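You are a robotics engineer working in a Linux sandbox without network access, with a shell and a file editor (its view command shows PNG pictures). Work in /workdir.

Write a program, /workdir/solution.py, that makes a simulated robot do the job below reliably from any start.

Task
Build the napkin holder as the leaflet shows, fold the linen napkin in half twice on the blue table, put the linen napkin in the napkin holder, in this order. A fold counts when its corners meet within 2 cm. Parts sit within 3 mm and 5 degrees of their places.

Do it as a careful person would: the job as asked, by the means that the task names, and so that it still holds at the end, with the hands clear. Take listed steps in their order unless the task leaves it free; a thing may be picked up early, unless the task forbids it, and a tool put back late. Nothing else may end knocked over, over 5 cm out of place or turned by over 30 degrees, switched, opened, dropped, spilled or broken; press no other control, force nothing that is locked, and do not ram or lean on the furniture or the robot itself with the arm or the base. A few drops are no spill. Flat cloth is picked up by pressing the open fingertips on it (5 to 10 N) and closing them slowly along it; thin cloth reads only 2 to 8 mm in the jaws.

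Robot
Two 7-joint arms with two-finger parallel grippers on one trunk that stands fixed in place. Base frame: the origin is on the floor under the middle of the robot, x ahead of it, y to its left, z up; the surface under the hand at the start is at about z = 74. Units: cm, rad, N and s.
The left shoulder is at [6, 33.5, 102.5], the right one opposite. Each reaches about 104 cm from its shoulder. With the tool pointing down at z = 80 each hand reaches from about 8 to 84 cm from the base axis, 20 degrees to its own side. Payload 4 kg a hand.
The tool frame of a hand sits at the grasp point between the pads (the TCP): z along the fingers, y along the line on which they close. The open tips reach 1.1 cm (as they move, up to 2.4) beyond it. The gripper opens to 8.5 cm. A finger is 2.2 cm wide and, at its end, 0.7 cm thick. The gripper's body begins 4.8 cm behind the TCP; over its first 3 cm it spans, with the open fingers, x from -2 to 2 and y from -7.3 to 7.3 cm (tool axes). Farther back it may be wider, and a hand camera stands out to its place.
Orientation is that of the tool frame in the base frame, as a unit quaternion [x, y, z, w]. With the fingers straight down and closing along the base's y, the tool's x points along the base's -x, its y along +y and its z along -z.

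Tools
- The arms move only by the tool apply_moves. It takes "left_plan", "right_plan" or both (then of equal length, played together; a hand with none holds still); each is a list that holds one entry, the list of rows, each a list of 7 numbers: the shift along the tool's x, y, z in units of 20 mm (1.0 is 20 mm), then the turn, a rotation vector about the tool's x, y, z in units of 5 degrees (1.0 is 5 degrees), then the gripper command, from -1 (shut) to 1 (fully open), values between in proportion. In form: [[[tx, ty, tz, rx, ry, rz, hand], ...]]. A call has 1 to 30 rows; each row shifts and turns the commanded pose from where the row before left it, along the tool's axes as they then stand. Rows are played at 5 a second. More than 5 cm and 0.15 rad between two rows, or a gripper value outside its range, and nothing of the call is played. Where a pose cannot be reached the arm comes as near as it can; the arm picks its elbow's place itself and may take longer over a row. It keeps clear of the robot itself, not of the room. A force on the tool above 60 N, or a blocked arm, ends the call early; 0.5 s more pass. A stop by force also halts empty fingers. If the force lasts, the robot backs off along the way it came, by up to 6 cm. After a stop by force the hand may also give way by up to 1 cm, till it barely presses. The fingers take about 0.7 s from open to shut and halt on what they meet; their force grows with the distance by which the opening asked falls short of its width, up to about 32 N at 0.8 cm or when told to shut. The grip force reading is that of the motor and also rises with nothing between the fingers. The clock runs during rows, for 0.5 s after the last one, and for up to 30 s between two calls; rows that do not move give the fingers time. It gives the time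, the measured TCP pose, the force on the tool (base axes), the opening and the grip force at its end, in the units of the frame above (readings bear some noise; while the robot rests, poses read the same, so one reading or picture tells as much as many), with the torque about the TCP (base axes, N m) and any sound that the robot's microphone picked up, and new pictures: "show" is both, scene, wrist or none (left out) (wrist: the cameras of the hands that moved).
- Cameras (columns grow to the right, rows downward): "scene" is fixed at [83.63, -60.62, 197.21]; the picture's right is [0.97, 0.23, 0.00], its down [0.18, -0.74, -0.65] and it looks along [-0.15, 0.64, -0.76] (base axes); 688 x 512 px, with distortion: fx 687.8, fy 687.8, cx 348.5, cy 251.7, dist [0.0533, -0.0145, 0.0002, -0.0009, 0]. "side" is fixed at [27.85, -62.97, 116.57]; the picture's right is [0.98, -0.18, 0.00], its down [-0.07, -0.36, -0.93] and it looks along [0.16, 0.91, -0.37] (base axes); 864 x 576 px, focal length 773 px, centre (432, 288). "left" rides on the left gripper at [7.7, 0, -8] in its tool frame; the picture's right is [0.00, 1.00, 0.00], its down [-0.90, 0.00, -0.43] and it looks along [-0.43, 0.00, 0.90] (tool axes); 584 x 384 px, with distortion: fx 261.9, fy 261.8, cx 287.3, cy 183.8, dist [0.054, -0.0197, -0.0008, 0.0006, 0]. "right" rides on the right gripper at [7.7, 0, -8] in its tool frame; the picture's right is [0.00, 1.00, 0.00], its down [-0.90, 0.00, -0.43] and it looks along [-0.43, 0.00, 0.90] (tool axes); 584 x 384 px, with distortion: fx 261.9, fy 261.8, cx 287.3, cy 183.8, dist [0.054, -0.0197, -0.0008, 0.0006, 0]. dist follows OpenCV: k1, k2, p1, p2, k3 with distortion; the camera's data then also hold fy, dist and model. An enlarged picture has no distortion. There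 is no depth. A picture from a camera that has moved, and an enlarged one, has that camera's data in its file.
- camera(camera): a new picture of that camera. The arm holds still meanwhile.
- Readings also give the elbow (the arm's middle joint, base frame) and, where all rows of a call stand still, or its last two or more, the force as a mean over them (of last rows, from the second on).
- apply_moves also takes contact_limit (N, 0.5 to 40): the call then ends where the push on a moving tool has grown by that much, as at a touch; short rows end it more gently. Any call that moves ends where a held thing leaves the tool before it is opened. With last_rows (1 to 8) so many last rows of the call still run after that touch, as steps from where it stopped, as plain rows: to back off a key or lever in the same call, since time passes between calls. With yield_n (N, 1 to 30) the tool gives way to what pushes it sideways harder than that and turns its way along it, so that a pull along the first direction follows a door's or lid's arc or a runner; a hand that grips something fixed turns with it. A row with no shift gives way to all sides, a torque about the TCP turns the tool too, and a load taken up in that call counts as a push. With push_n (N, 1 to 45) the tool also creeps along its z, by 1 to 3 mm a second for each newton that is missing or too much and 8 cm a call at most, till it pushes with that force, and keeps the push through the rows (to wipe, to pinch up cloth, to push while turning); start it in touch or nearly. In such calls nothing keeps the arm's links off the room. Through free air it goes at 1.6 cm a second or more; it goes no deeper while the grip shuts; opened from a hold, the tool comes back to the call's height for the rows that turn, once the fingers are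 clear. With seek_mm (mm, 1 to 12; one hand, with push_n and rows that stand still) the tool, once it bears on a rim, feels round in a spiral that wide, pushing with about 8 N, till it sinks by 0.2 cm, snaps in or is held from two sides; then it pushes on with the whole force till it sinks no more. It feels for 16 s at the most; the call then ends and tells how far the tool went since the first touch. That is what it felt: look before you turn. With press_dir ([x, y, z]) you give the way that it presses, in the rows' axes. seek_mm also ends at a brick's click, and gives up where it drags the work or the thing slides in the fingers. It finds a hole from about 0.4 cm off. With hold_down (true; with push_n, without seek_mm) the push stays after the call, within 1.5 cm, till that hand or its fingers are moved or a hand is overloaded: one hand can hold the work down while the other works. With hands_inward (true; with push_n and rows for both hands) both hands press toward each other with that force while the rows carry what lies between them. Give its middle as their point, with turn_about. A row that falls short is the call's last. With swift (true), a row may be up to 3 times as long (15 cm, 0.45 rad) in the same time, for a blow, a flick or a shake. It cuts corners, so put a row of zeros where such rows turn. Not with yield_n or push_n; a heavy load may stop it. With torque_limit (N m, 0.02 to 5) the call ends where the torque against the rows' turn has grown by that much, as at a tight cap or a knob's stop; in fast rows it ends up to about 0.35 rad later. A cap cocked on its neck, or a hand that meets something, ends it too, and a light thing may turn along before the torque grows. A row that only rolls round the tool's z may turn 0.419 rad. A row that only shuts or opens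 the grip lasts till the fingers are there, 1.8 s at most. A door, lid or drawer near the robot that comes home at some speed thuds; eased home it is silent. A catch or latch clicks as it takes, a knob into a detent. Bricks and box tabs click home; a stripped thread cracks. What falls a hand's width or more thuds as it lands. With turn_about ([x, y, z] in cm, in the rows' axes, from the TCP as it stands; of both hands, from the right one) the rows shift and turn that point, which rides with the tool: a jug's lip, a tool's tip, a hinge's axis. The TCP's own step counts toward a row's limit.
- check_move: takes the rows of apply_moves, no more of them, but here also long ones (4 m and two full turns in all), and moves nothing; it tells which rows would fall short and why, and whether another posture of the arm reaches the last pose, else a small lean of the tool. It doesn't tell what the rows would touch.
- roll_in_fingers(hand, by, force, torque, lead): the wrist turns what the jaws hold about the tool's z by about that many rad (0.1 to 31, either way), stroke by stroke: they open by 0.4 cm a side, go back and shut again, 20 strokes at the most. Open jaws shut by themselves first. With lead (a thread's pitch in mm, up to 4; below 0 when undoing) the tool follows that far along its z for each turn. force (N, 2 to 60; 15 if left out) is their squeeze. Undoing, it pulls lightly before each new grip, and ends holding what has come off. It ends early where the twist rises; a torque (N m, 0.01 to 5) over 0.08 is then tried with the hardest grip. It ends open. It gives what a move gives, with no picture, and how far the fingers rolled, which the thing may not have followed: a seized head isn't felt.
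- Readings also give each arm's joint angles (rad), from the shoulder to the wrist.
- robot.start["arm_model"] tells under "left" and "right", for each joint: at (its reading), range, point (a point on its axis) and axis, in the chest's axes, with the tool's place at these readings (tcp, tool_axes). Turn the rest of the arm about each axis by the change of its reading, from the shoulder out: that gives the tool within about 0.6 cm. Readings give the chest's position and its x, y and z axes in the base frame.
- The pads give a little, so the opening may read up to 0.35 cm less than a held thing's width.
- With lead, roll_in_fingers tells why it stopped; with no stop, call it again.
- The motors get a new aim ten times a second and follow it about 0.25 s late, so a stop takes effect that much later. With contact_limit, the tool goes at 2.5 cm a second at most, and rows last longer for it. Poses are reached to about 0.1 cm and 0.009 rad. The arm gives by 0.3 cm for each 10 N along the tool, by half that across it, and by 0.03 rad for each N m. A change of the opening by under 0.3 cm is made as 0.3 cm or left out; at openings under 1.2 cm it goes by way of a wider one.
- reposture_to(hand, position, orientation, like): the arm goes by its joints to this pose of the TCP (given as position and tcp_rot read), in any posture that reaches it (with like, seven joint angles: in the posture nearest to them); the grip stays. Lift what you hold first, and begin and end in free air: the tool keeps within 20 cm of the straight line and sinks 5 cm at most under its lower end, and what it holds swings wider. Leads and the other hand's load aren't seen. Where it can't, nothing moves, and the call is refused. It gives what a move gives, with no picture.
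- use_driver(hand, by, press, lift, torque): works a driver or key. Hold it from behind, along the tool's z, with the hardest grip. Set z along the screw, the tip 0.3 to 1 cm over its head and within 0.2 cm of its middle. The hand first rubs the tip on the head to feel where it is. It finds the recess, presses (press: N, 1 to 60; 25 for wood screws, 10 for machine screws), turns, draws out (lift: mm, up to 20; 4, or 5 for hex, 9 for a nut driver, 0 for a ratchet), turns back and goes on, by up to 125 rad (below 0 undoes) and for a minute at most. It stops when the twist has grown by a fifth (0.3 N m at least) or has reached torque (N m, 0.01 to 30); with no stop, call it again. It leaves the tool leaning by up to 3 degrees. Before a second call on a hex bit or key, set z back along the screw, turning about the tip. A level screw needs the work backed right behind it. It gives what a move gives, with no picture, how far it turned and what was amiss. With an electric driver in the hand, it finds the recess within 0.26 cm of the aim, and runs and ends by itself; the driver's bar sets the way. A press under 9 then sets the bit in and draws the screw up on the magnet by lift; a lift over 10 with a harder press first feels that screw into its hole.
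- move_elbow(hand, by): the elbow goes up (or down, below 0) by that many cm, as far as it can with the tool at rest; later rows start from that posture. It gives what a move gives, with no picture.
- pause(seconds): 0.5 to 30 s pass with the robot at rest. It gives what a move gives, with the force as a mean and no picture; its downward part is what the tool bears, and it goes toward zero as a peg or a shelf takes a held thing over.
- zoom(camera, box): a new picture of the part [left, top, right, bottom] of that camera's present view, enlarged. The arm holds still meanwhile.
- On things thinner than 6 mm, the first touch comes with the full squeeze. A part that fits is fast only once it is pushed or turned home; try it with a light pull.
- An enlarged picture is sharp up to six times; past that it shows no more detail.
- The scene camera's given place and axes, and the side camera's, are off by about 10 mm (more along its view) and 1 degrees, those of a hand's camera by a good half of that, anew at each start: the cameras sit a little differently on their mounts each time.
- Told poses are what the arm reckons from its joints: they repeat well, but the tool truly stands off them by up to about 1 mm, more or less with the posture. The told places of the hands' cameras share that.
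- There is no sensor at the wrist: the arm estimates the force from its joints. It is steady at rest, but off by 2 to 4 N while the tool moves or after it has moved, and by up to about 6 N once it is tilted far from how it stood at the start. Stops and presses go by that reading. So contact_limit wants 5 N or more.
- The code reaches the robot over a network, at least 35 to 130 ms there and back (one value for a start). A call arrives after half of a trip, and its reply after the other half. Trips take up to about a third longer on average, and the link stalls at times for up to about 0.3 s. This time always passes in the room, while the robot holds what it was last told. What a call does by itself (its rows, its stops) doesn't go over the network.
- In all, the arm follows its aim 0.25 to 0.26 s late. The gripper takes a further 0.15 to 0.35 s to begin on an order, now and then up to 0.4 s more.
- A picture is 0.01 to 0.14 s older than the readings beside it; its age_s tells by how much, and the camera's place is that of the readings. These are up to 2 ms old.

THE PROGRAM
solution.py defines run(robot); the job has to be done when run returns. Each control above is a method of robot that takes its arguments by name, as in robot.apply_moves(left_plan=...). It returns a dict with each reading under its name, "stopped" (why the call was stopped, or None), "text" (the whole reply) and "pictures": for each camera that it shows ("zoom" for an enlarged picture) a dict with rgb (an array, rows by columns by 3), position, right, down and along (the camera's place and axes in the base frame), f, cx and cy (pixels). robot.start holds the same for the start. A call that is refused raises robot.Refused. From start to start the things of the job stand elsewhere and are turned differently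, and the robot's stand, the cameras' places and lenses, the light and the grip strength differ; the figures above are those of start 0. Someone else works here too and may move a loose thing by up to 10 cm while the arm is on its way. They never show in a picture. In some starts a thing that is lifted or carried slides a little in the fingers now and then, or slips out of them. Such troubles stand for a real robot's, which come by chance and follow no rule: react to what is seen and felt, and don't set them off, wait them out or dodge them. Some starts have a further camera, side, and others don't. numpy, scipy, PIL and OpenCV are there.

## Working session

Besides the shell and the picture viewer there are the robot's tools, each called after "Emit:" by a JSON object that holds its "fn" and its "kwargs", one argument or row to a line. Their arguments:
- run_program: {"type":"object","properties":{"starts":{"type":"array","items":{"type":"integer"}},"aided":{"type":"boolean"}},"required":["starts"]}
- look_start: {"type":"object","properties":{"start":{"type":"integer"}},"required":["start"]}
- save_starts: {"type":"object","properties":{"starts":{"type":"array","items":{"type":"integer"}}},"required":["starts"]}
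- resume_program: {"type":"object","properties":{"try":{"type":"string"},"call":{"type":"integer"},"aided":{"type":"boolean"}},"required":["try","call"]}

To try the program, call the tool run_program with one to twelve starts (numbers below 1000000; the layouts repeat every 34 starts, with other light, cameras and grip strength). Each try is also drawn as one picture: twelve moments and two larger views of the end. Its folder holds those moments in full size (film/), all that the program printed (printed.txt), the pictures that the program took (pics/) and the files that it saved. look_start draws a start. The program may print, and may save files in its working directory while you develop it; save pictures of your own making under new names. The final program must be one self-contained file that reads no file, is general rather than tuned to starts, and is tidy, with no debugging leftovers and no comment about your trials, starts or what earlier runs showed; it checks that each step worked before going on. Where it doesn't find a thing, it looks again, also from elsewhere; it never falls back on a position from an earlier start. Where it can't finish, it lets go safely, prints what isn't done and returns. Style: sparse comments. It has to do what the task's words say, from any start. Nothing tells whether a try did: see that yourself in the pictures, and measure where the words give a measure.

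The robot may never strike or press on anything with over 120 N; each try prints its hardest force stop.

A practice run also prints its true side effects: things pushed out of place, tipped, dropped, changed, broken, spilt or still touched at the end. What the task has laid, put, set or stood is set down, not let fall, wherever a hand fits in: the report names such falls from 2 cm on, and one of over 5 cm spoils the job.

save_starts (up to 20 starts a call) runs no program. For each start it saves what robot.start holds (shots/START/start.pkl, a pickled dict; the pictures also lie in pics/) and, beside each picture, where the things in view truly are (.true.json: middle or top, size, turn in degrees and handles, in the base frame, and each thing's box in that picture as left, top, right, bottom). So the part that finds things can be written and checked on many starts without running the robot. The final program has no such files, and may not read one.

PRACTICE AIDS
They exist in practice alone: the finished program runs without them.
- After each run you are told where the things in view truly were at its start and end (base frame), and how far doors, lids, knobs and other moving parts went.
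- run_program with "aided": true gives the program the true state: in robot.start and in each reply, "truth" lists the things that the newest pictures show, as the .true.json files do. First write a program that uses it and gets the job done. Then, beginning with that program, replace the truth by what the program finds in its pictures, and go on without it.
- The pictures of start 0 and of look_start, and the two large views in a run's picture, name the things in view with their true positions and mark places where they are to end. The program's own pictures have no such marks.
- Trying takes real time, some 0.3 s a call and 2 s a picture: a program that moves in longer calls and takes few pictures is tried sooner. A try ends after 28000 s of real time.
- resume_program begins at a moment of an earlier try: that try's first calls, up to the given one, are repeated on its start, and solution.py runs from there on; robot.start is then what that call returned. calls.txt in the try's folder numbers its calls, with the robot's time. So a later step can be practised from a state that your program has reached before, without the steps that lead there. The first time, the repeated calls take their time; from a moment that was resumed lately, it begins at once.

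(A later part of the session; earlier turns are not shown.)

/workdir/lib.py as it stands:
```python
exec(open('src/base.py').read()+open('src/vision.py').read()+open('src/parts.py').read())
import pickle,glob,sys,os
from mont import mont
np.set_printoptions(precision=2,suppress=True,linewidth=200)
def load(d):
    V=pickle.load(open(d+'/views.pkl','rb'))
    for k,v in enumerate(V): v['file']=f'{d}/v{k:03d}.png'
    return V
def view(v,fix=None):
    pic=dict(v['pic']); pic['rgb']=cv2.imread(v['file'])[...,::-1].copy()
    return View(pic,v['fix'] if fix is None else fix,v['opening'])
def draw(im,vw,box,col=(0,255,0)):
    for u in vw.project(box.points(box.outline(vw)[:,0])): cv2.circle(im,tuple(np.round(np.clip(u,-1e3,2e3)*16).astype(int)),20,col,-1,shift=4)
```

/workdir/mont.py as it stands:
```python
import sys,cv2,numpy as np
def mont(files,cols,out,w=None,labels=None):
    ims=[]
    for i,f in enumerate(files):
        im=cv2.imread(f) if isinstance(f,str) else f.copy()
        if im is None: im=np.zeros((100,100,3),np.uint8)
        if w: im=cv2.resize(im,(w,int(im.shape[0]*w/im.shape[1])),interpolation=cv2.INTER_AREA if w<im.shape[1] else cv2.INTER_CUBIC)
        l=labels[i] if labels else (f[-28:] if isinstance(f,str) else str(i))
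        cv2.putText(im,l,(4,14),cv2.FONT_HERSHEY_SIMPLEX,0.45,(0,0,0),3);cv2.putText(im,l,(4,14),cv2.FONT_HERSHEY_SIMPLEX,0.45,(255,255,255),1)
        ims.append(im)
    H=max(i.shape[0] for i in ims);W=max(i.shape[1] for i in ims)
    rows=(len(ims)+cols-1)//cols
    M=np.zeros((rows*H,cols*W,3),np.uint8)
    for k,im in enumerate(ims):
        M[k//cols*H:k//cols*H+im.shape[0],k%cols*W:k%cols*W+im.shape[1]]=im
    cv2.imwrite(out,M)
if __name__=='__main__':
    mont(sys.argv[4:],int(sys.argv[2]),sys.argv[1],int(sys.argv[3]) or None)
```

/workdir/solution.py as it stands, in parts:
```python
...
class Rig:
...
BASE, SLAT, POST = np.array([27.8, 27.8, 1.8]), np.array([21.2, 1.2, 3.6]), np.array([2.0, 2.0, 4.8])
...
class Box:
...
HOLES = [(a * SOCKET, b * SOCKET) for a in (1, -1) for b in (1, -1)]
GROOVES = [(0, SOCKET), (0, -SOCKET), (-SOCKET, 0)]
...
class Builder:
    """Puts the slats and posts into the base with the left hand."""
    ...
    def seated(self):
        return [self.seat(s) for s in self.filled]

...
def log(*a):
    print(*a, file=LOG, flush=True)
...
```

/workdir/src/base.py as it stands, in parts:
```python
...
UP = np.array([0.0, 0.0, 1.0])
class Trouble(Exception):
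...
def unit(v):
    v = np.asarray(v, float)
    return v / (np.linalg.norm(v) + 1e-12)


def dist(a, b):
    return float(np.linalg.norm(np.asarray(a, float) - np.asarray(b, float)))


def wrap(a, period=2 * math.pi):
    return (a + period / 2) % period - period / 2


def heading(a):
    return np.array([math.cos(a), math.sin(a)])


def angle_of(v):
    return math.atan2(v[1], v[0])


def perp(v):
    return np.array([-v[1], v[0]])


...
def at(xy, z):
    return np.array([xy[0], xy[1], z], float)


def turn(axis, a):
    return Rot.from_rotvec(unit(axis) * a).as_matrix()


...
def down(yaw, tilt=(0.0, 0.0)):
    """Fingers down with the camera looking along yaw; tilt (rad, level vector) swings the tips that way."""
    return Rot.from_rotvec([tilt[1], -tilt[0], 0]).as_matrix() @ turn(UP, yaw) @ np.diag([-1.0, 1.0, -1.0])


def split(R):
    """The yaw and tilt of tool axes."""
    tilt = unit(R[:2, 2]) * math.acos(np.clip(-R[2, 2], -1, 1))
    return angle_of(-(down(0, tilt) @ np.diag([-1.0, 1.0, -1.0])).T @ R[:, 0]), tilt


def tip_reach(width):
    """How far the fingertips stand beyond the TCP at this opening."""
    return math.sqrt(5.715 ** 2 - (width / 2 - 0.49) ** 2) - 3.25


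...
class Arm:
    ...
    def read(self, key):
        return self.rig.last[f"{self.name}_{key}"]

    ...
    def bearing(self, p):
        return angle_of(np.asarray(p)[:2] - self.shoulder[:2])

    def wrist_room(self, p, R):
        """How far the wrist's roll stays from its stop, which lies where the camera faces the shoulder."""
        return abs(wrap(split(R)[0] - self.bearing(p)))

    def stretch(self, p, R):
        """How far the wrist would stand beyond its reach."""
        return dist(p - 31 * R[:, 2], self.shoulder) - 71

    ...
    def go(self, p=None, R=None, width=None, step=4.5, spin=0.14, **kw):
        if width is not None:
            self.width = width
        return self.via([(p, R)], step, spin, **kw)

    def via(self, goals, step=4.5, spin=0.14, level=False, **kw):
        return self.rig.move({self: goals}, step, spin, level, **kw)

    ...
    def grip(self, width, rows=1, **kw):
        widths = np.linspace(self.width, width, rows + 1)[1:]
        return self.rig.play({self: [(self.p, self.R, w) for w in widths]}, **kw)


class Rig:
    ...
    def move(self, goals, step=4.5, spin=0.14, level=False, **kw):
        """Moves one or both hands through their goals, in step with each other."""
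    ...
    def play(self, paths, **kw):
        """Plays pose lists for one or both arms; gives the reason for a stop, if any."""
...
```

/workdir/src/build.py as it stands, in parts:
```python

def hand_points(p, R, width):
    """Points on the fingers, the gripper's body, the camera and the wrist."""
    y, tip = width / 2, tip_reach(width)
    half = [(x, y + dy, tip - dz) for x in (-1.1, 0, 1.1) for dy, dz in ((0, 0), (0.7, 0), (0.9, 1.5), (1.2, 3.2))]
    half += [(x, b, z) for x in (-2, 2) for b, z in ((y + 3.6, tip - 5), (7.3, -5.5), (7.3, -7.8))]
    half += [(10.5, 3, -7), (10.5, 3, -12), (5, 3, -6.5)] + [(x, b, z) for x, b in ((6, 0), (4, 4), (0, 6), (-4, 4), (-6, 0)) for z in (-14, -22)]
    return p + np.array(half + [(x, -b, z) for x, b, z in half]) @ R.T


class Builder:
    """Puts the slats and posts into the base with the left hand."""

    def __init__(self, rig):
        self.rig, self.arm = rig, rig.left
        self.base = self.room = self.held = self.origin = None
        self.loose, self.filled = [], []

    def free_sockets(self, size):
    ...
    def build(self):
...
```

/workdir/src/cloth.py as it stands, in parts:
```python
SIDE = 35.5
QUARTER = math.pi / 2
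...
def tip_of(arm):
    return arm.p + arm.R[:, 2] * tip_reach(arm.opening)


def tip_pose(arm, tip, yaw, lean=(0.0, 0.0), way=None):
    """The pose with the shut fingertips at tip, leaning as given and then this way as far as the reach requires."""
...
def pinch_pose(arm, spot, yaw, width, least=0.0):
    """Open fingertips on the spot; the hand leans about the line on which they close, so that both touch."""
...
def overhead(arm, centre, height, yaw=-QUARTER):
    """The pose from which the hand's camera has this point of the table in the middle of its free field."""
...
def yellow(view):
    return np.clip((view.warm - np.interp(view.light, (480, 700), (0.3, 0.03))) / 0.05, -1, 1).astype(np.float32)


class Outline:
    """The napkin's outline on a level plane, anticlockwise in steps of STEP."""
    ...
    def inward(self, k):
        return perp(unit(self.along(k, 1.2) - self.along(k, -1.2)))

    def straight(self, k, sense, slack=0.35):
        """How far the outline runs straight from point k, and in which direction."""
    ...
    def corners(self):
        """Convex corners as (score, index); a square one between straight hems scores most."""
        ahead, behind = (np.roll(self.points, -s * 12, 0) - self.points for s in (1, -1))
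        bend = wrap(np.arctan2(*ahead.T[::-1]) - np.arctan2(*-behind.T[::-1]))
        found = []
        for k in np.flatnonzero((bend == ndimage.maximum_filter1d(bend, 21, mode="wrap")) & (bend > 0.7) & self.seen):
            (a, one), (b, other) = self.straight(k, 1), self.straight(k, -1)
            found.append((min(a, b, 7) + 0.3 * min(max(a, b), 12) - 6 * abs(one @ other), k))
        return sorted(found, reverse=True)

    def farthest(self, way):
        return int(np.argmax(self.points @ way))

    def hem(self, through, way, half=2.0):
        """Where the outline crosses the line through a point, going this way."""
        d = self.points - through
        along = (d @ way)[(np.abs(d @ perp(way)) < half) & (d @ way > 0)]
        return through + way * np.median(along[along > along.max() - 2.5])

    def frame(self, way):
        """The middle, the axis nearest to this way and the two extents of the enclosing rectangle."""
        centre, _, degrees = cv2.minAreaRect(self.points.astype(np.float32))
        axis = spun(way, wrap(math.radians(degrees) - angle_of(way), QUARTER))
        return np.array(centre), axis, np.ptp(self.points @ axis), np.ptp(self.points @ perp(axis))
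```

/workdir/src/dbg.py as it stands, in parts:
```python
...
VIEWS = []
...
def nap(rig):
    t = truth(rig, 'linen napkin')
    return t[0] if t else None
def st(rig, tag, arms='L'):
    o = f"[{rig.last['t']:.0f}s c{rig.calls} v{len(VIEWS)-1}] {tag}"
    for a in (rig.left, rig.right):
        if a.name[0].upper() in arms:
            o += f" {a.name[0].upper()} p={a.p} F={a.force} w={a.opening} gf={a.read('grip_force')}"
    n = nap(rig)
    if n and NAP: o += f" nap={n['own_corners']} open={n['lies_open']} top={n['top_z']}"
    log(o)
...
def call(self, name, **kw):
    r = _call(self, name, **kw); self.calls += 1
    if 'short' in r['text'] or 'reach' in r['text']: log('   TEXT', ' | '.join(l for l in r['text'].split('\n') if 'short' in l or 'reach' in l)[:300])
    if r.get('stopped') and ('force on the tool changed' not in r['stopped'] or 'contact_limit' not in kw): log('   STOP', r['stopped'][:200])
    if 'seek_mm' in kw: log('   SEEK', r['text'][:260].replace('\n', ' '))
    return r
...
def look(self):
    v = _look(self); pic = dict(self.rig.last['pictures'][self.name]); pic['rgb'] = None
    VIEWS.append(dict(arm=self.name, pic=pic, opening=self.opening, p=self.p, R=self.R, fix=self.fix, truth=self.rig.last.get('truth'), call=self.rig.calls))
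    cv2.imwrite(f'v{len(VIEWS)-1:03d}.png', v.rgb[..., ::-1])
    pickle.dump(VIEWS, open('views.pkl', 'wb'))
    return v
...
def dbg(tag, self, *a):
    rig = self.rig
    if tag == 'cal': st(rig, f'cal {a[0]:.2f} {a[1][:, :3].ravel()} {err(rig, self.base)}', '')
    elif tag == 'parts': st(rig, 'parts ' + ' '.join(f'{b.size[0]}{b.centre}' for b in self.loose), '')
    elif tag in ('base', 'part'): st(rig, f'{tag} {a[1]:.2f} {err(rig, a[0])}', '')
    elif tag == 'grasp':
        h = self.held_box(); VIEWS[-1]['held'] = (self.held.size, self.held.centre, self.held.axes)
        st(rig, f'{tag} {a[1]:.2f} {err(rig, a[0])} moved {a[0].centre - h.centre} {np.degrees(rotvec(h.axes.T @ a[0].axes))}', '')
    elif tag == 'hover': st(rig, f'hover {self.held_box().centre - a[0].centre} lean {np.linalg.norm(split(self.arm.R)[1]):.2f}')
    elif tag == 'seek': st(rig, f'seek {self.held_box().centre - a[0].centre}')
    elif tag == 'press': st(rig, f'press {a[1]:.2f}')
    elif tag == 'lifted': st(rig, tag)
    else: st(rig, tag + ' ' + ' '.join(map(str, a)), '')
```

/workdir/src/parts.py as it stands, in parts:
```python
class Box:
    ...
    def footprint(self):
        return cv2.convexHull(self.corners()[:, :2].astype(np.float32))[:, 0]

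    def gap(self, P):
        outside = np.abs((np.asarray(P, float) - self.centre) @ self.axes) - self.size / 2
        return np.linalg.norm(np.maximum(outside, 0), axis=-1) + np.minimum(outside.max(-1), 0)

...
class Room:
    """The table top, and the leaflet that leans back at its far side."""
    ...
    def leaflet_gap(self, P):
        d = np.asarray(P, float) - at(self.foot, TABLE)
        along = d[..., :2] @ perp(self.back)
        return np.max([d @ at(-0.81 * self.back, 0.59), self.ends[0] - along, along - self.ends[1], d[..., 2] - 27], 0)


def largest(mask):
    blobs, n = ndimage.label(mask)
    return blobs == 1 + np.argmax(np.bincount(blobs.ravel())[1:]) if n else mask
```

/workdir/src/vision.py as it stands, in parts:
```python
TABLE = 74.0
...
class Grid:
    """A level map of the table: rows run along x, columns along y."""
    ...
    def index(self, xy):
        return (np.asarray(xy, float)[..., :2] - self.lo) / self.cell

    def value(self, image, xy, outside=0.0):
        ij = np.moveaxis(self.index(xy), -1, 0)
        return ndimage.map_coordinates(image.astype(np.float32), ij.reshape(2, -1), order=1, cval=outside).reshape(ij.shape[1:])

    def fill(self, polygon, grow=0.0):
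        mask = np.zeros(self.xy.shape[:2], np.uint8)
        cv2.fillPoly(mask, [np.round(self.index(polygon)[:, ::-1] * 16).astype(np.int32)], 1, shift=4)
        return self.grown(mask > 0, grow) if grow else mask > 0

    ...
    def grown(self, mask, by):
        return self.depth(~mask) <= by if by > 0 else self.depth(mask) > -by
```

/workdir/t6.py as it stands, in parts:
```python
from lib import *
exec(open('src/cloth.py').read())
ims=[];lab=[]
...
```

View /workdir/v/a.jpg

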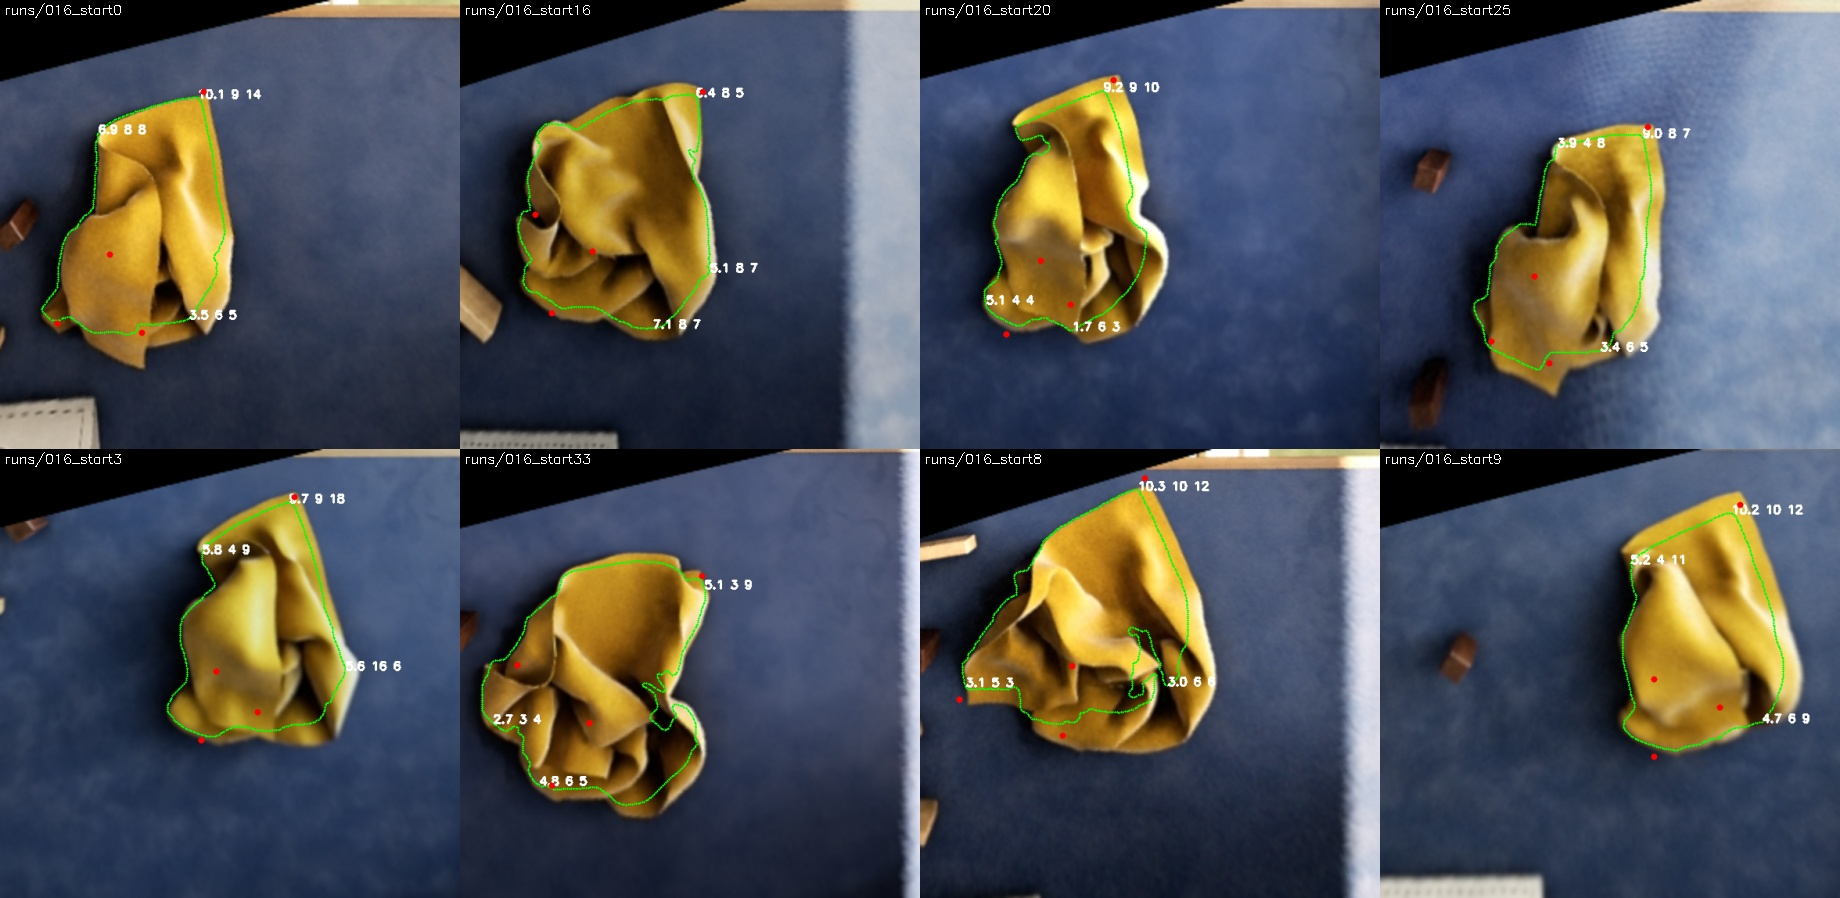

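```bash
cd /workdir; python3 - <<'E'
s=open('src/cloth.py').read()
s=s.replace("np.interp(view.light, (480, 700), (0.3, 0.03))","np.interp(view.light, (480, 700), (0.14, 0.03))")
s=s.replace("found.append((min(a, b, 7) + 0.3 * min(max(a, b), 12) - 6 * abs(one @ other), k))","found.append((min(a, b, 7) + 0.3 * min(max(a, b), 12) - 6 * abs(one @ other) + 0.4 * dist(self.points[k], self.centre), k))")
s=s.replace('"""Convex corners as (score, index); a square one between straight hems scores most."""','"""Convex corners as (score, index); a square one that stands out between straight hems scores most."""')
open('src/cloth.py','w').write(s)
E
cat > src/fold.py <<'E'


class Mishap(Exception):
    """A step with the napkin did not work; the work goes on from a fresh look."""


class Folder:
    """Spreads the napkin, folds it twice and lays it in the holder, with both hands."""

    def __init__(self, rig, room, base, parts):
        self.rig, self.left, self.right = rig, rig.left, rig.right
        self.room, self.base, self.solids = room, base, [base] + parts
        self.near, self.span = room.near, 0.0
        self.grid = grid = Grid((self.near - 2, -22), (self.near + 56, 104), 0.15)
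        self.table = (room.grid.value(room.top, grid.xy) > 0.5) & ~grid.fill(base.footprint(), 0.5)
        self.lane = self.find_lane()
        self.where = np.array([self.near + 19, 76.0])

    def clearance(self, pose, width=0.0):
        points = hand_points(*pose, width, dense=True)
        return min([self.room.leaflet_gap(points).min() - 0.5] + [s.gap(points).min() for s in self.solids])

    def find_lane(self):
        """The y of the napkin's right hem, as near to the holder as the leaning right hand allows."""
        for y in np.arange(self.base.footprint()[:, 1].max() + 3, 44, 0.5):
            poses = [self.draw_end(y + 1), pinch_pose(self.right, np.array([self.near + 20, y + 1, TABLE]), -QUARTER, 3.8, 0.3),
                     self.hold((self.near + 3, y + 2), 0, 1.6, 0.3)[self.right]]
            if min(self.clearance(pose, 3.8) for pose in poses) > 0.9:
                break
        return float(y)

    def draw_end(self, y):
        tip = np.array([self.near + 34, y, TABLE + 2.2])
        return tip_pose(self.right, tip, self.right.bearing(tip) - math.pi + 0.15)

    def hold(self, start, angle, height, back=0.0, splay=(0.0, 0.3)):
        """Both hands on a line from the right fingertips at start; back swings the tips against the way of laying."""
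        u = heading(angle)
        return {self.left: tip_pose(self.left, at(start + u * self.span, TABLE + height), angle - math.pi, perp(u) * back - u * splay[0]),
                self.right: tip_pose(self.right, at(start, TABLE + height), angle - math.pi, perp(u) * back + u * splay[1])}

    def carry(self, stations, step=2.5):
        arms = list(stations[0])
        stopped = self.rig.move({arm: [s[arm] for s in stations] for arm in arms}, step)
        if stopped or min(arm.opening for arm in arms) < 0.05 or max(dist(arm.p, stations[-1][arm][0]) for arm in arms) > 3:
            raise Mishap("the napkin was not carried as planned")

    def take_up_line(self, slack=0.0):
        """Notes the distance between the pinches; gives the line that they lie on."""
        start, end = tip_of(self.right)[:2], tip_of(self.left)[:2]
        self.span = dist(start, end) - slack
        return start, angle_of(end - start)

    def see(self, height=42, spread=8.0, park=True):
        """The outline of the napkin, looked for around where it should be."""
        left, right, grid = self.left, self.right, self.grid
        lowest, seen = np.ones(grid.xy.shape[:2], np.float32), np.zeros(grid.xy.shape[:2], bool)
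        spots = [self.where + Y * s for s in sorted({-spread, spread}, key=lambda s: abs(self.where[1] + s - left.p[1]))]
        spares = [np.array([self.near + 20, y]) for y in (self.lane + 10, self.lane + 35, 88)]
        left.width = 8.5
        for k in range(7):
            goals = {left: [(at(left.p, max(left.p[2], 86)), None), overhead(left, spots.pop(0), height)]}
            if park and k == 0:
                goals[right] = [(at(right.p, max(right.p[2], 88)), None), ((self.near + 2, -14, 100), down(-2.2))]
            self.rig.move(goals)
            view = left.look()
            layer, ok = grid.seen(view, yellow(view), TABLE + 0.15)
            lowest, seen = np.where(ok, np.minimum(lowest, layer), lowest), seen | ok
            if spots:
                continue
            mask = largest(grid.grown(grid.grown((lowest > 0) & seen & self.table, -0.6), 0.6))
            mask = grid.grown(mask, 0.6) & (lowest > 0) & seen & self.table
            beyond = grid.grown(mask, 0.6) & self.table & ~seen
            if mask.sum() * grid.cell ** 2 < 60:
                if not spares:
                    break
                spots = [spares.pop(0)]
            elif beyond.sum() > 20 and k < 5 and park:
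                spots = [np.median(grid.xy[beyond], 0)]
            else:
                outline = Outline(grid, mask, seen & self.table)
                self.where = outline.centre
                dbg('seen', self, outline)
                return outline
        raise Trouble("the napkin was not found on the table")

    def pinch(self, poses, width, force=8, drift=np.zeros(3)):
        """Presses the open fingertips on the cloth and closes them slowly; the hands drift meanwhile."""
        rig = self.rig
        for arm in poses:
            arm.width = width
        rig.move({a: [(at(a.p, max(a.p[2], 86)), None), (at(p, 87), R), (p + UP * 2.5, R)] for a, (p, R) in poses.items()})
        if max(dist(a.p, p + UP * 2.5) for a, (p, R) in poses.items()) > 0.8:
            raise Mishap("the hands did not reach the napkin")
        rig.move({a: [(p + UP * 0.5, R), (p + UP * 0.25, R)] for a, (p, R) in poses.items()}, step=0.7)
        rig.play({a: [(a.p, a.R, width)] * 5 for a in poses}, push_n=force)
        rig.play({a: [(a.p + drift * min(t, 1), a.R, width * max(1 - t, 0)) for t in np.arange(1, 7) / 4] for a in poses}, push_n=force)
        dbg('pinched', self, poses)
        if min(a.opening for a in poses) < 0.05:
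            raise Mishap("a pinch came up empty")

    def let_go(self, arms, width=4.0):
        self.rig.play({a: [(a.p, a.R, w) for w in (width / 2, width, width, width)] for a in arms})
        self.rig.move({a: [(a.p - a.R[:, 2] * 6, None), (a.p - a.R[:, 2] * 8 + UP * 8 - at(X, 0) * 6, None)] for a in arms}, step=3)

    def lowest_corner(self, plumb):
        """The lowest point of the hanging napkin, from two places of the right hand's camera."""
        right, lines = self.right, []
        way = heading(right.bearing(plumb))
        right.width = 8.5
        for side in (5, -5):
            right.go(at(plumb - way * 15 + perp(way) * side, 96), down(angle_of(way) - math.pi, way * 1.15))
            self.rig.call("pause", seconds=1.0)
            view = right.look()
            cloth = np.argwhere(cv2.morphologyEx(((yellow(view) > 0) & (view.free > 0)).astype(np.uint8), cv2.MORPH_OPEN, np.ones((3, 3))))
            ground = view.ground(cloth[:, ::-1], TABLE)
            over_table = self.grid.value(self.grid.grown(self.table, -2.0) & (self.grid.xy[..., 0] < self.room.foot[0] - 3), ground) > 0.5
            mask = np.zeros(view.free.shape, bool)
            mask[tuple(cloth[over_table].T)] = True
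            if mask.sum() < 300:
                return None
            rays = view.rays(np.argwhere(largest(mask))[:, ::-1])
            rays /= np.linalg.norm(rays, axis=1, keepdims=True)
            lines.append((view.pos, unit(rays[np.argsort(rays[:, 2] / (rays[:, :2] @ way))[:8]].mean(0))))
        across = [np.eye(3) - np.outer(d, d) for _, d in lines]
        tip = np.linalg.solve(sum(across), sum(m @ p for m, (p, _) in zip(across, lines)))
        dbg('lowest', self, tip, np.linalg.norm(across[0] @ (tip - lines[0][0])))
        return tip if np.linalg.norm(across[0] @ (tip - lines[0][0])) < 1.2 and dist(tip[:2], plumb) < 13 else None

    def hang(self, outline):
        """Lifts the napkin by a hem near a corner; gives the corner that then hangs lowest."""
        left = self.left
        options = []
        for score, k in outline.corners() or [(0, int(np.argmax(outline.seen)))]:
            for sense in (1, -1):
                run = outline.straight(k, sense)[0]
                j = (k + sense * int(np.clip(run - 1.5, 6.5, 8.5) / Outline.STEP)) % len(outline.points)
                spot = at(outline.points[j] + outline.inward(j) * 1.5, TABLE)
                for yaw in angle_of(outline.inward(j)) + np.array([QUARTER, -QUARTER]):
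                    pose = pinch_pose(left, spot, yaw, 3.4)
                    if outline.seen[j] and self.clearance(pose, 3.4) > 0.5 and left.stretch(*pose) < 0:
                        options.append((score + 0.3 * min(run, 11) + 0.5 * min(left.wrist_room(*pose), 2), yaw, pose))
        if not options:
            raise Trouble("the napkin lies out of reach")
        _, yaw, pose = max(options, key=lambda o: o[0])
        self.pinch({left: pose}, 3.4)
        plumb = np.array([self.near + 12, 53.0])
        self.carry([{left: tip_pose(left, at(tip_of(left), 88), yaw)}, {left: tip_pose(left, at((tip_of(left)[:2] + plumb) / 2, 115), -QUARTER)}], 3.5)
        for z in (133, 125, 117, 109):
            self.carry([{left: tip_pose(left, at(plumb, z), -QUARTER)}], 3)
            tip = self.lowest_corner(plumb)
            if tip is not None:
                return tip
        raise Mishap("the napkin's lowest corner was not seen")

    def draw(self, stations):
        """Hangs the napkin from both hands and draws it over the table's near edge, so that it lies out behind them."""
        near, y = self.near, self.lane + 1
        stations = stations + [self.hold(np.array([near + dx, y]), QUARTER, h) for dx, h in ((5, 39), (-4.5, 38), (-4.5, 19), (6, 11), (24, 9))]
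        last = self.hold(np.array([near + 34, y]), QUARTER, 2.2, -0.2)
        self.carry(stations[:-2], 3)
        self.carry(stations[-2:] + [{**last, self.right: self.draw_end(y)}], 2.2)
        self.where = np.array([near + 18, y + SIDE / 2])

    def corner_pinch(self, arm, corner, along, inward):
        return pinch_pose(arm, at(corner + along * 1.0 + inward * 1.8, TABLE), angle_of(inward) - QUARTER, 3.8)

    def shake_out(self, outline):
        """Gets two neighbouring corners of a crumpled napkin into the hands, and draws it out."""
        left, right = self.left, self.right
        tip = self.hang(outline)
        way = heading(right.bearing(tip))
        R = down(angle_of(way) - math.pi, way * 1.35)
        if tip[2] < 86:
            self.carry([{left: tip_pose(left, tip_of(left) + UP * (86 - tip[2]), -QUARTER)}], 1.5)
            tip = at(tip, 86)
        p = tip + UP * 2.0 - R[:, 2] * 0.4
        right.via([(p - R[:, 2] * 7, R), (p, R)], step=2)
        right.grip(0, rows=4)
        right.grip(0)
        dbg('got', self)
        self.span = 0.97 * dist(tip_of(left), tip + UP * 2.0)
        self.draw([])
        self.let_go([left], 3.5)
        self.where = np.array([self.near + 12, self.lane + 26])
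        outline, held = self.see(40, 0, park=False), tip_of(right)[:2]
        corners = [k for _, k in outline.corners() if 26 < dist(outline.points[k], held) < 38]
        if not corners:
            raise Mishap("no second corner lies open")
        k = min(corners, key=lambda k: outline.points[k, 0])
        along = outline.straight(k, 1)[1]
        self.pinch({left: self.corner_pinch(left, outline.points[k], along, perp(along))}, 3.8)
        start, angle = self.take_up_line()
        lift = {arm: (arm.p + UP * 10, None) for arm in (left, right)}
        self.draw([lift, self.hold(np.array([self.near + 17, self.lane + 1]), (angle + QUARTER) / 2, 28)])
        self.let_go([left, right])

    def near_hem(self, outline):
        """The two near corners with the directions of their side hems, if they lie open."""
        ends = [outline.farthest(-X - Y), outline.farthest(-X + Y)]
        right, left = outline.points[ends]
        sides = [outline.straight(k, sense, 0.7) for k, sense in zip(ends, (1, -1))]
        square = max(abs(way @ unit(left - right)) for _, way in sides) < 0.4 and min(run for run, _ in sides) > 5
        return ends if square and 31 < dist(right, left) < 37 and outline.seen[ends].all() else None

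    def draw_again(self, outline, ends):
        (right, left), (out_right, out_left) = outline.points[ends], [outline.straight(k, s)[1] for k, s in zip(ends, (1, -1))]
        self.pinch({self.right: self.corner_pinch(self.right, right, perp(out_right), out_right),
                    self.left: self.corner_pinch(self.left, left, -perp(out_left), out_left)}, 3.8)
        start, angle = self.take_up_line()
        self.span = max(self.span, SIDE - 2.8)
        self.draw([self.hold(start + X * 2, angle, 12), self.hold(np.array([self.near + 10, self.lane + 1]), QUARTER, 30)])
        self.let_go([self.left, self.right])

    def middles(self, outline, ends):
        """The middles of the side hems, if the napkin lies flat enough to tell where they are."""
        right, left = outline.points[ends]
        points = [outline.along(k, sense * np.arange(0, 22, Outline.STEP)) for k, sense in zip(ends, (1, -1))]
        right, left = [line[np.argmin(np.abs(np.linalg.norm(line - line[0], axis=1) - SIDE / 2))] for line in points]
        flat = min(outline.straight(k, sense, 0.7)[0] for k, sense in zip(ends, (1, -1))) > 22
        skew = dist(points[0][0], left) - dist(points[1][0], right)
        dbg('middles', self, flat, round(skew, 2), round(dist(right, left), 2), round(outline.area / SIDE ** 2, 3), right, left)
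        if flat and abs(skew) < 0.8 and abs(dist(right, left) - SIDE) < 1.2 and outline.area > 0.9 * SIDE ** 2 and abs(right[1] - self.lane) < 3:
            return right, left
        return None

    def lay(self, end, angle, splay=(0.0, 0.3)):
        """Trails the hanging halves onto the table, sets the fold down at end and lets go of it."""
        back = perp(heading(angle))
        self.carry([self.hold(end + back * d, angle, h, 0.3, splay) for d, h in ((22, 19), (18, 14.5), (8, 6), (0, 1.6))], 2)
        self.open_fold(-at(back, 0))
        self.where = end + heading(angle) * self.span / 2 + back * 7

    def open_fold(self, ahead):
        arms = (self.left, self.right)
        self.rig.play({a: [(a.p + ahead * d, a.R, w) for d, w in ((0, 0.5), (0, 1.0), (0.2, 1.4), (0.5, 1.8), (0.8, 2), (1, 2))] for a in arms})
        self.rig.move({a: [(a.p + ahead + UP * 2, None), (a.p + ahead + UP * 11, None)] for a in arms}, step=1.8)

    def fold_once(self, right, left):
        u = unit(left - right)
        yaw = angle_of(u) - math.pi
        self.pinch({self.right: pinch_pose(self.right, at(right + u * 1.0, TABLE), yaw, 3.8, 0.15),
                    self.left: pinch_pose(self.left, at(left - u * 1.1, TABLE), yaw, 3.8)}, 3.8)
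        start, angle = self.take_up_line(-0.1)
        end = np.array([self.near + 2.5, self.lane + 2])
        self.carry([self.hold(start, angle, 8), self.hold(start, angle, 22), self.hold(end + [5, 10], 0.8, 23, 0.1),
                    self.hold(end + Y * 23, 0, 22, 0.3, (-0.2, 0.3))], 2.8)
        self.lay(end, 0, (-0.2, 0.3))

    def fold_twice(self, outline):
        middle, axis, _, _ = outline.frame(X)
        u, yaw, left = perp(axis), angle_of(axis) - QUARTER, self.left
        self.pinch({self.right: pinch_pose(self.right, at(outline.hem(middle, -u) + u * 1.2, TABLE), yaw, 3.6, 0.3),
                    left: pinch_pose(left, at(outline.hem(middle, u) - u * 1.6, TABLE), yaw + OBLIQUE, 3.6)}, 3.6)
        # A fold of cloth may stand crosswise between the pads, which then do not reach the lower layer.
        p, R = left.p, left.R
        for roll in (0.5, -0.5, 0.7, -0.7):
            if left.opening < 0.85:
                break
            left.go(p + UP * 0.2, R, width=1.8)
            left.go(p + UP * 0.05, turn(UP, roll) @ R)
            left.grip(0)
            left.go(p, R)
            dbg('unjam', self, roll, left.opening)
        start, angle = self.take_up_line(-0.1)
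        end = np.array([self.near + 4.5, start[1] + 0.5])
        self.carry([self.hold(start, angle, 8), self.hold(start, angle, 20)])
        dbg('hung', self)
        self.lay(end, QUARTER)

    def lay_in(self, outline):
        """Takes the folded napkin by its last fold and trails it over the holder's side onto the base."""
        middle, axis, _, width = outline.frame(X)
        u, yaw, poses = perp(axis), angle_of(axis) - QUARTER, {}
        for arm, side, least in ((self.right, -1, 0.3), (self.left, 1, 0.0)):
            spot = outline.hem(middle + u * side * (width / 2 - 1.9), -axis, 0.8) + axis * INSET
            poses[arm] = pinch_pose(arm, at(spot, TABLE), yaw, WIDE, least)
        self.pinch(poses, WIDE, drift=at(axis, 0) * DRIFT)
        start, angle = self.take_up_line()
        self.carry([self.hold(start + axis, angle, 8), self.hold(start + axis * 5, angle, 26)])
        dbg('hung', self)
        angle = QUARTER + wrap(self.base.yaw, QUARTER)
        u = heading(angle)
        ahead, start = -perp(u), self.base.centre[:2] - u * self.span / 2
        self.carry([self.hold(start + ahead * d, angle, h, b) for d, h, b in ((-17, 26, 0), (-16, 16, 0), (-3, 10, 0.1), (4, 6, 0.2), (7.5, 3.4, 0.2))], 2.2)
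        dbg('in', self)
        self.open_fold(at(ahead, 0) * 0.3)
        dbg('end', self)
E
python3 - <<'E'
s=open('/workdir/src/build.py').read()
old=s[s.index('def hand_points'):s.index('class Builder')]
new='''def hand_points(p, R, width, dense=False):
    """Points on the fingers, the gripper's body, the camera and the wrist."""
    y, tip = width / 2, tip_reach(width)
    half = [(x, y + dy, tip - dz) for x in (-1.1, 0, 1.1) for dy, dz in ((0, 0), (0.7, 0), (0.9, 1.5), (1.2, 3.2))]
    half += [(x, b, z) for x in (-2, 2) for b, z in ((y + 3.6, tip - 5), (7.3, -5.5), (7.3, -7.8))]
    half += [(10.5, 3, -7), (10.5, 3, -12), (5, 3, -6.5)] + [(x, b, z) for x, b in ((6, 0), (4, 4), (0, 6), (-4, 4), (-6, 0)) for z in (-14, -22)]
    if dense:
        half += [(x, b, z) for x in (-2, 2) for b in (1, 2.5, 4, 5.5) for z in (-4, -5.5, -7, -8.5)]
        half += [(x, b, z) for x, b in ((-4, 0), (-3.5, 2), (-2.5, 4)) for z in np.arange(-18, -9, 1.5)]
    return p + np.array(half + [(x, -b, z) for x, b, z in half]) @ R.T


'''
open('/workdir/src/build.py','w').write(s.replace(old,new))
s=open('/workdir/src/dbg.py').read()
s=s.replace("    else: st(rig, tag + ' ' + ' '.join(map(str, a)), '')","""    elif tag == 'seen':
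        o = a[0]; M, n, l, w = o.frame(X); VIEWS[-1]['outline'] = o.points; pickle.dump(VIEWS, open('views.pkl', 'wb'))
        st(rig, f'seen area {o.area / SIDE ** 2:.3f} M {M} a {angle_of(n):.2f} size {l:.2f} {w:.2f} hidden {np.sum(~o.seen)} {K(rig)}', '')
    elif tag == 'pinched': st(rig, 'pinched ' + ' '.join(f'{arm.name[0]} {tip_of(arm)} lean {np.linalg.norm(split(R)[1]):.2f} F {arm.force[2]} w {arm.opening}' for arm, (p, R) in a[0].items()), '')
    elif tag in ('hung', 'in', 'end', 'got'):
        if rig.last.get('truth') is not None: rig.left.look(); rig.right.look() if tag != 'hung' else 0
        st(rig, f'{tag} w {rig.left.opening} {rig.right.opening} {K(rig)}' + (f' tip {tip_of(rig.right)}' if tag == 'got' else ''), '')
    elif tag == 'lowest': st(rig, f'lowest {a[0]} {a[1]:.2f} {K(rig)}', '')
    else: st(rig, tag + ' ' + ' '.join(map(str, a)), '')
def K(rig):
    n = nap(rig)
    if not n: return ''
    k = np.array(n['own_corners']); d = sorted(dist(k[i], k[j]) for i in range(4) for j in range(i))
    return f"K {str(k.tolist()).replace(' ','')} pairs {d[0]:.1f} {d[1]:.1f} max {d[-1]:.1f} top {n['top_z']}\"""")
open('/workdir/src/dbg.py','w').write(s)
E
cat mk.sh; python3 - <<'E'
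import os; os.chdir('/workdir')
from lib import *
V=load('runs/015_start0')
print([(k,v['arm'],v['p']) for k,v in enumerate(V[:15])])
vs=[view(v,V[-1]['fix'] if v['arm']=='left' else None) for v in V[:14] if v['arm']=='left']
r=Room(vs); print(r.near,r.right,r.foot,r.back,r.ends)
print([t for t in V[5]['truth'] if 'napkin' in t['name'] or 'table' in t['name']])
E
grep cal runs/015_start0/log.txt
```

```text
cat src/base.py src/vision.py src/parts.py src/build.py src/dbg.py "$@" > solution.py; python3 -m py_compile solution.py
[(0, 'right', array([ 37.62,   0.33, 107.56])), (1, 'right', array([57.44, 11.92, 96.05])), (2, 'right', array([ 50.97,   0.17, 101.02])), (3, 'right', array([62.05,  1.54, 94.94])), (4, 'right', array([55.11, 13.64, 98.93])), (5, 'left', array([ 43.97,  38.04, 101.97])), (6, 'left', array([ 41.96,  57.9 , 101.92])), (7, 'left', array([ 48.04,  72.04, 102.04])), (8, 'left', array([ 56.01,  44.99, 103.89])), (9, 'left', array([ 49.9 ,  25.95, 102.03])), (10, 'left', array([50.27,  6.04, 96.07])), (11, 'left', array([ 54.4 ,  13.66, 100.99])), (12, 'left', array([62.34,  2.08, 94.94])), (13, 'left', array([49.73,  1.91, 99.01])), (14, 'left', array([49.78, 41.25, 84.82]))]
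35.00000000000005 -9.39999999999997 [73.74 38.89] [1.   0.09] (np.float64(-14.27758191483485), np.float64(27.959865376777877))
[{'name': 'napkin holder', 'centre': [56.6, 6.3, 74.9], 'size': [27.8, 27.8, 1.8], 'yaw': -6.0, 'tilt': 0, 'foot_top_z': [74.0, 75.8]}, {'name': 'linen napkin', 'centre': [57.0, 71.2, 76.2], 'corners': [[62.3, 62.0, 75.5], [64.2, 76.6, 75.4], [42.3, 77.5, 74.2], [44.7, 68.9, 74.6]], 'top_z': 79.9, 'own_corners': [[57.9, 68.5, 74.6], [64.5, 63.5, 74.9], [65.4, 71.6, 77.6], [42.3, 77.5, 74.2]], 'lies_open': 0.24}, {'name': 'blue table', 'top': [68.5, 49.0, 74.0], 'size': [68.0, 118.0], 'yaw': 180.0}, {'name': 'napkin holder', 'top': [56.6, 6.3, 75.8], 'size': [22.4, 22.4], 'yaw': -6.0}]
[41s c28 v13] cal 0.93 [ 0.06 -0.15 -0.11  0.03  0.57  0.05] err [-0.04 -0.1   0.  ] -0 tilt 0/0.0
```

```bash
cd /workdir; python3 - <<'E'
s=open('src/fold.py').read()
s=s.replace("self.near, self.span = room.near, 0.0","self.near, self.span = room.near - 0.5, 0.0")
s=s.replace("        end = np.array([self.near + 2.5, self.lane + 2])\n","        depth = min(self.room.leaflet_gap(at((self.near, self.lane + dy), TABLE)) for dy in (0, 18)) / 0.81\n        end = np.array([self.near + 2 + np.clip((depth - SIDE) / 2, 1, 2.5), self.lane + 2])\n")
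open('src/fold.py','w').write(s)
E
cat > explib.py <<'E'
def folder0(robot):
    rig = Rig(robot)
    rig.left.fix=np.array([0.056,-0.153,-0.112,0.0028,-0.0055,-0.0047])
    room=Room.__new__(Room); room.grid=grid=Grid((14, -22), (96, 112), 0.3); room.near=35.0; room.right=-9.4
    room.foot=np.array([73.74,38.89]); room.back=unit([1,0.09]); room.ends=(-14.3,28)
    level = np.dstack([grid.xy, np.full(grid.xy.shape[:2], TABLE)])
    room.top = np.all((grid.xy > (room.near, room.right)) & (grid.xy < (room.near + 64, 100)), -1) & (room.leaflet_gap(level) > 0.3)
    b=Builder(rig); b.room=room; b.base=Box(BASE,(56.6,6.3,74.9),turn(UP,math.radians(-6+180))); b.filled=GROOVES+HOLES
    return Folder(rig,room,b.base,b.seated())
E
cat > exp.py <<'E'
OBLIQUE=0.25; INSET=1.6; WIDE=4.6; DRIFT=2.3
def run(robot):
    f=folder0(robot); f.left.width=f.right.width=2; log('lane',f.lane)
    f.where=np.array([53,34.])
    o=f.see(40,0); f.fold_twice(o); log('calls',f.rig.calls)
    o=f.see(36,0); log('calls',f.rig.calls); f.lay_in(o)
E
sh mk.sh src/cloth.py src/fold.py explib.py exp.py; python3 - <<'E'
import os; os.chdir('/tmp')
exec(open('/workdir/solution.py').read())
class R: start=pickle.load(open('/workdir/shots/0/start.pkl','rb'))
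t=time.time(); f=folder0(R); print(f.lane,time.time()-t)
E
```

```text
24.576799392700195 0.02393960952758789
```

Emit:
{"fn": "resume_program", "kwargs": {
  "try": "028_start0",
  "call": 244,
  "aided": true
}}

```text
start 0: the program crashed; ended at 481 s after 20 calls; force stops 0; side effects: linen napkin on the floor; picture: runs/035_start0/film.png
truly, at the start (base frame, cm): napkin holder middle [56.6, 6.3, 74.9], turned -6.0 degrees; corner post middle [38.2, 51.1, 76.4], turned 84.0 degrees; corner post middle [47.1, 35.6, 76.4], turned -125.0 degrees; corner post middle [53.5, 60.1, 76.4], turned 125.0 degrees; corner post middle [42.2, 47.5, 76.4], turned -111.0 degrees; side slat middle [56.8, 28.4, 75.8], turned -163.0 degrees; side slat middle [47.7, 41.4, 75.8], turned 179.0 degrees; side slat middle [65.4, 47.4, 75.8], turned -89.0 degrees; linen napkin middle [57.0, 71.2, 76.2], its own corners [[57.9, 68.5, 74.6], [64.5, 63.5, 74.9], [65.4, 71.6, 77.6], [42.3, 77.5, 74.2]], 24% lying open; blue table top [68.5, 49.0, 74.0], turned 180.0 degrees; napkin holder top [56.6, 6.3, 75.8], turned -6.0 degrees
truly, at the end (base frame, cm): napkin holder middle [56.6, 6.3, 74.9], turned -6.0 degrees; corner post middle [43.2, -4.6, 77.0], turned 84.0 degrees; corner post middle [70.1, 17.1, 77.0], turned 174.0 degrees; corner post middle [67.5, -7.2, 77.0], turned 84.0 degrees; corner post middle [45.8, 19.7, 77.0], turned -96.0 degrees; side slat middle [68.7, 4.9, 76.7], turned -96.0 degrees; side slat middle [58.0, 18.4, 76.7], turned 174.0 degrees; side slat middle [44.5, 7.5, 76.7], turned -96.0 degrees; linen napkin middle [34.8, 35.6, 1.8], its own corners [[40.4, 47.9, 0.8], [37.5, 44.3, 0.1], [32.2, 32.6, 0.0], [35.4, 32.3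, 0.1]], 24% lying open; blue table top [68.5, 49.0, 74.0], turned 180.0 degrees; napkin holder top [56.6, 6.3, 75.8], turned -6.0 degrees
Traceback (most recent call last):
  File "solution.py", line 1276, in run
    o=f.see(36,0); log('calls',f.rig.calls); f.lay_in(o)
  File "solution.py", line 1057, in see
    raise Trouble("the napkin was not found on the table")
<run_path>.Trouble: the napkin was not found on the table
```

```bash
cd /workdir; cut -c1-300 runs/035_start0/log.txt; python3 mont.py v/a.jpg 3 584 runs/035_start0/v00[0-2].png
```

```text
lane 24.576799392700195
[438s c2 v0] seen area 0.529 M [53.11 33.84] a -0.01 size 36.62 18.72 hidden 92 K [[71.0,42.4,74.1],[35.7,43.1,74.5],[35.1,42.1,74.4],[70.8,42.5,74.1]] pairs 0.2 1.2 max 35.9 top 75.4
[454s c6 v0] pinched r [53.38 27.15 74.37] lean 0.30 F 8.5 w 0.23 l [53.38 41.51 74.26] lean 0.00 F 8.1 w 0.23
[456s c8 v1] hung w 0.21 0.23 K [[53.8,42.6,77.4],[51.9,43.7,77.3],[50.4,38.7,74.1],[56.1,37.8,74.1]] pairs 2.2 5.8 max 7.9 top 94.7
calls 12
```

View /workdir/runs/035_start0/film.png

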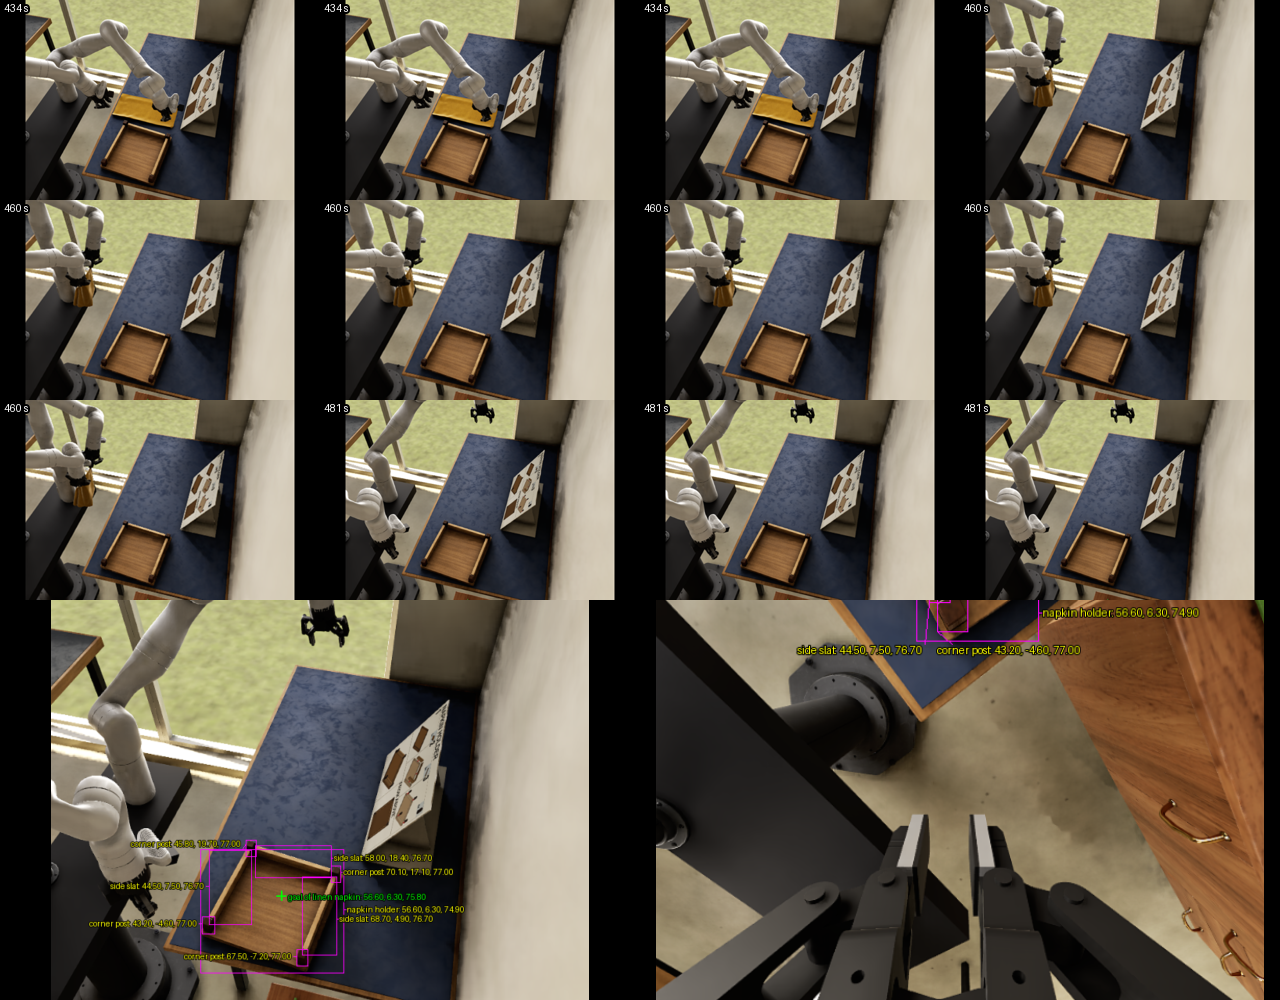

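```bash
cd /workdir; tail -22 runs/033_start0/log.txt | grep -v '^  pinch' | cut -c1-100; python3 - <<'E'
from lib import *
ims=[];lab=[]
f=['runs/035_start0/v001.png']+[f'runs/033_start0/v{k:03d}.png' for k in (1,3,5,8,10,12,15,17,19,22,24,26)]
for x in f:
    im=cv2.imread(x)
    if im is not None: ims.append(im[90:290,190:390]); lab.append(x[5:])
mont(ims,5,'v/a.jpg',360,lab)
E
```

```text
TRIAL 8 -0.4 0 3 size 33.0 18.9 [62.21 42.23] [62.72 24.05] 19
   lifted 0.27 0.17 32.7
restore [37.79 24.9 ] [68.83 25.49] 31.63920363312119 18.675161894582644
[833s c205 v20] relaid nap=[[70.9, 41.2, 74.2], [36.0, 41.1, 74.8], [35.3, 41.0, 74.4], [69.3, 40.0,
TRIAL 9 0.4 0.25 3 size 36.5 17.0 [53.39 41.6 ] [53.03 25.28] 22
   lifted 0.23 0.23 31.2
TRIAL 10 0.4 0 1 size 32.8 17.3 [44.68 41.75] [44.38 25.1 ] 24
    re 1.11 1.11
    tilt 1.05 1.05
    roll 1.01 0.48
   lifted 0.27 0.27 32.0
TRIAL 11 0.6 0 3 size 31.7 17.4 [62.7  41.68] [62.6  24.38] 26
    re 1.11 1.11
    tilt 0.88 0.88
    roll 0.84 0.84
   lifted 0.8 1.01 30.7
[944s c268 v26] end nap=[[66.9, 42.5, 74.3], [38.9, 41.9, 74.8], [37.7, 41.4, 74.8], [67.2, 40.6, 74
```

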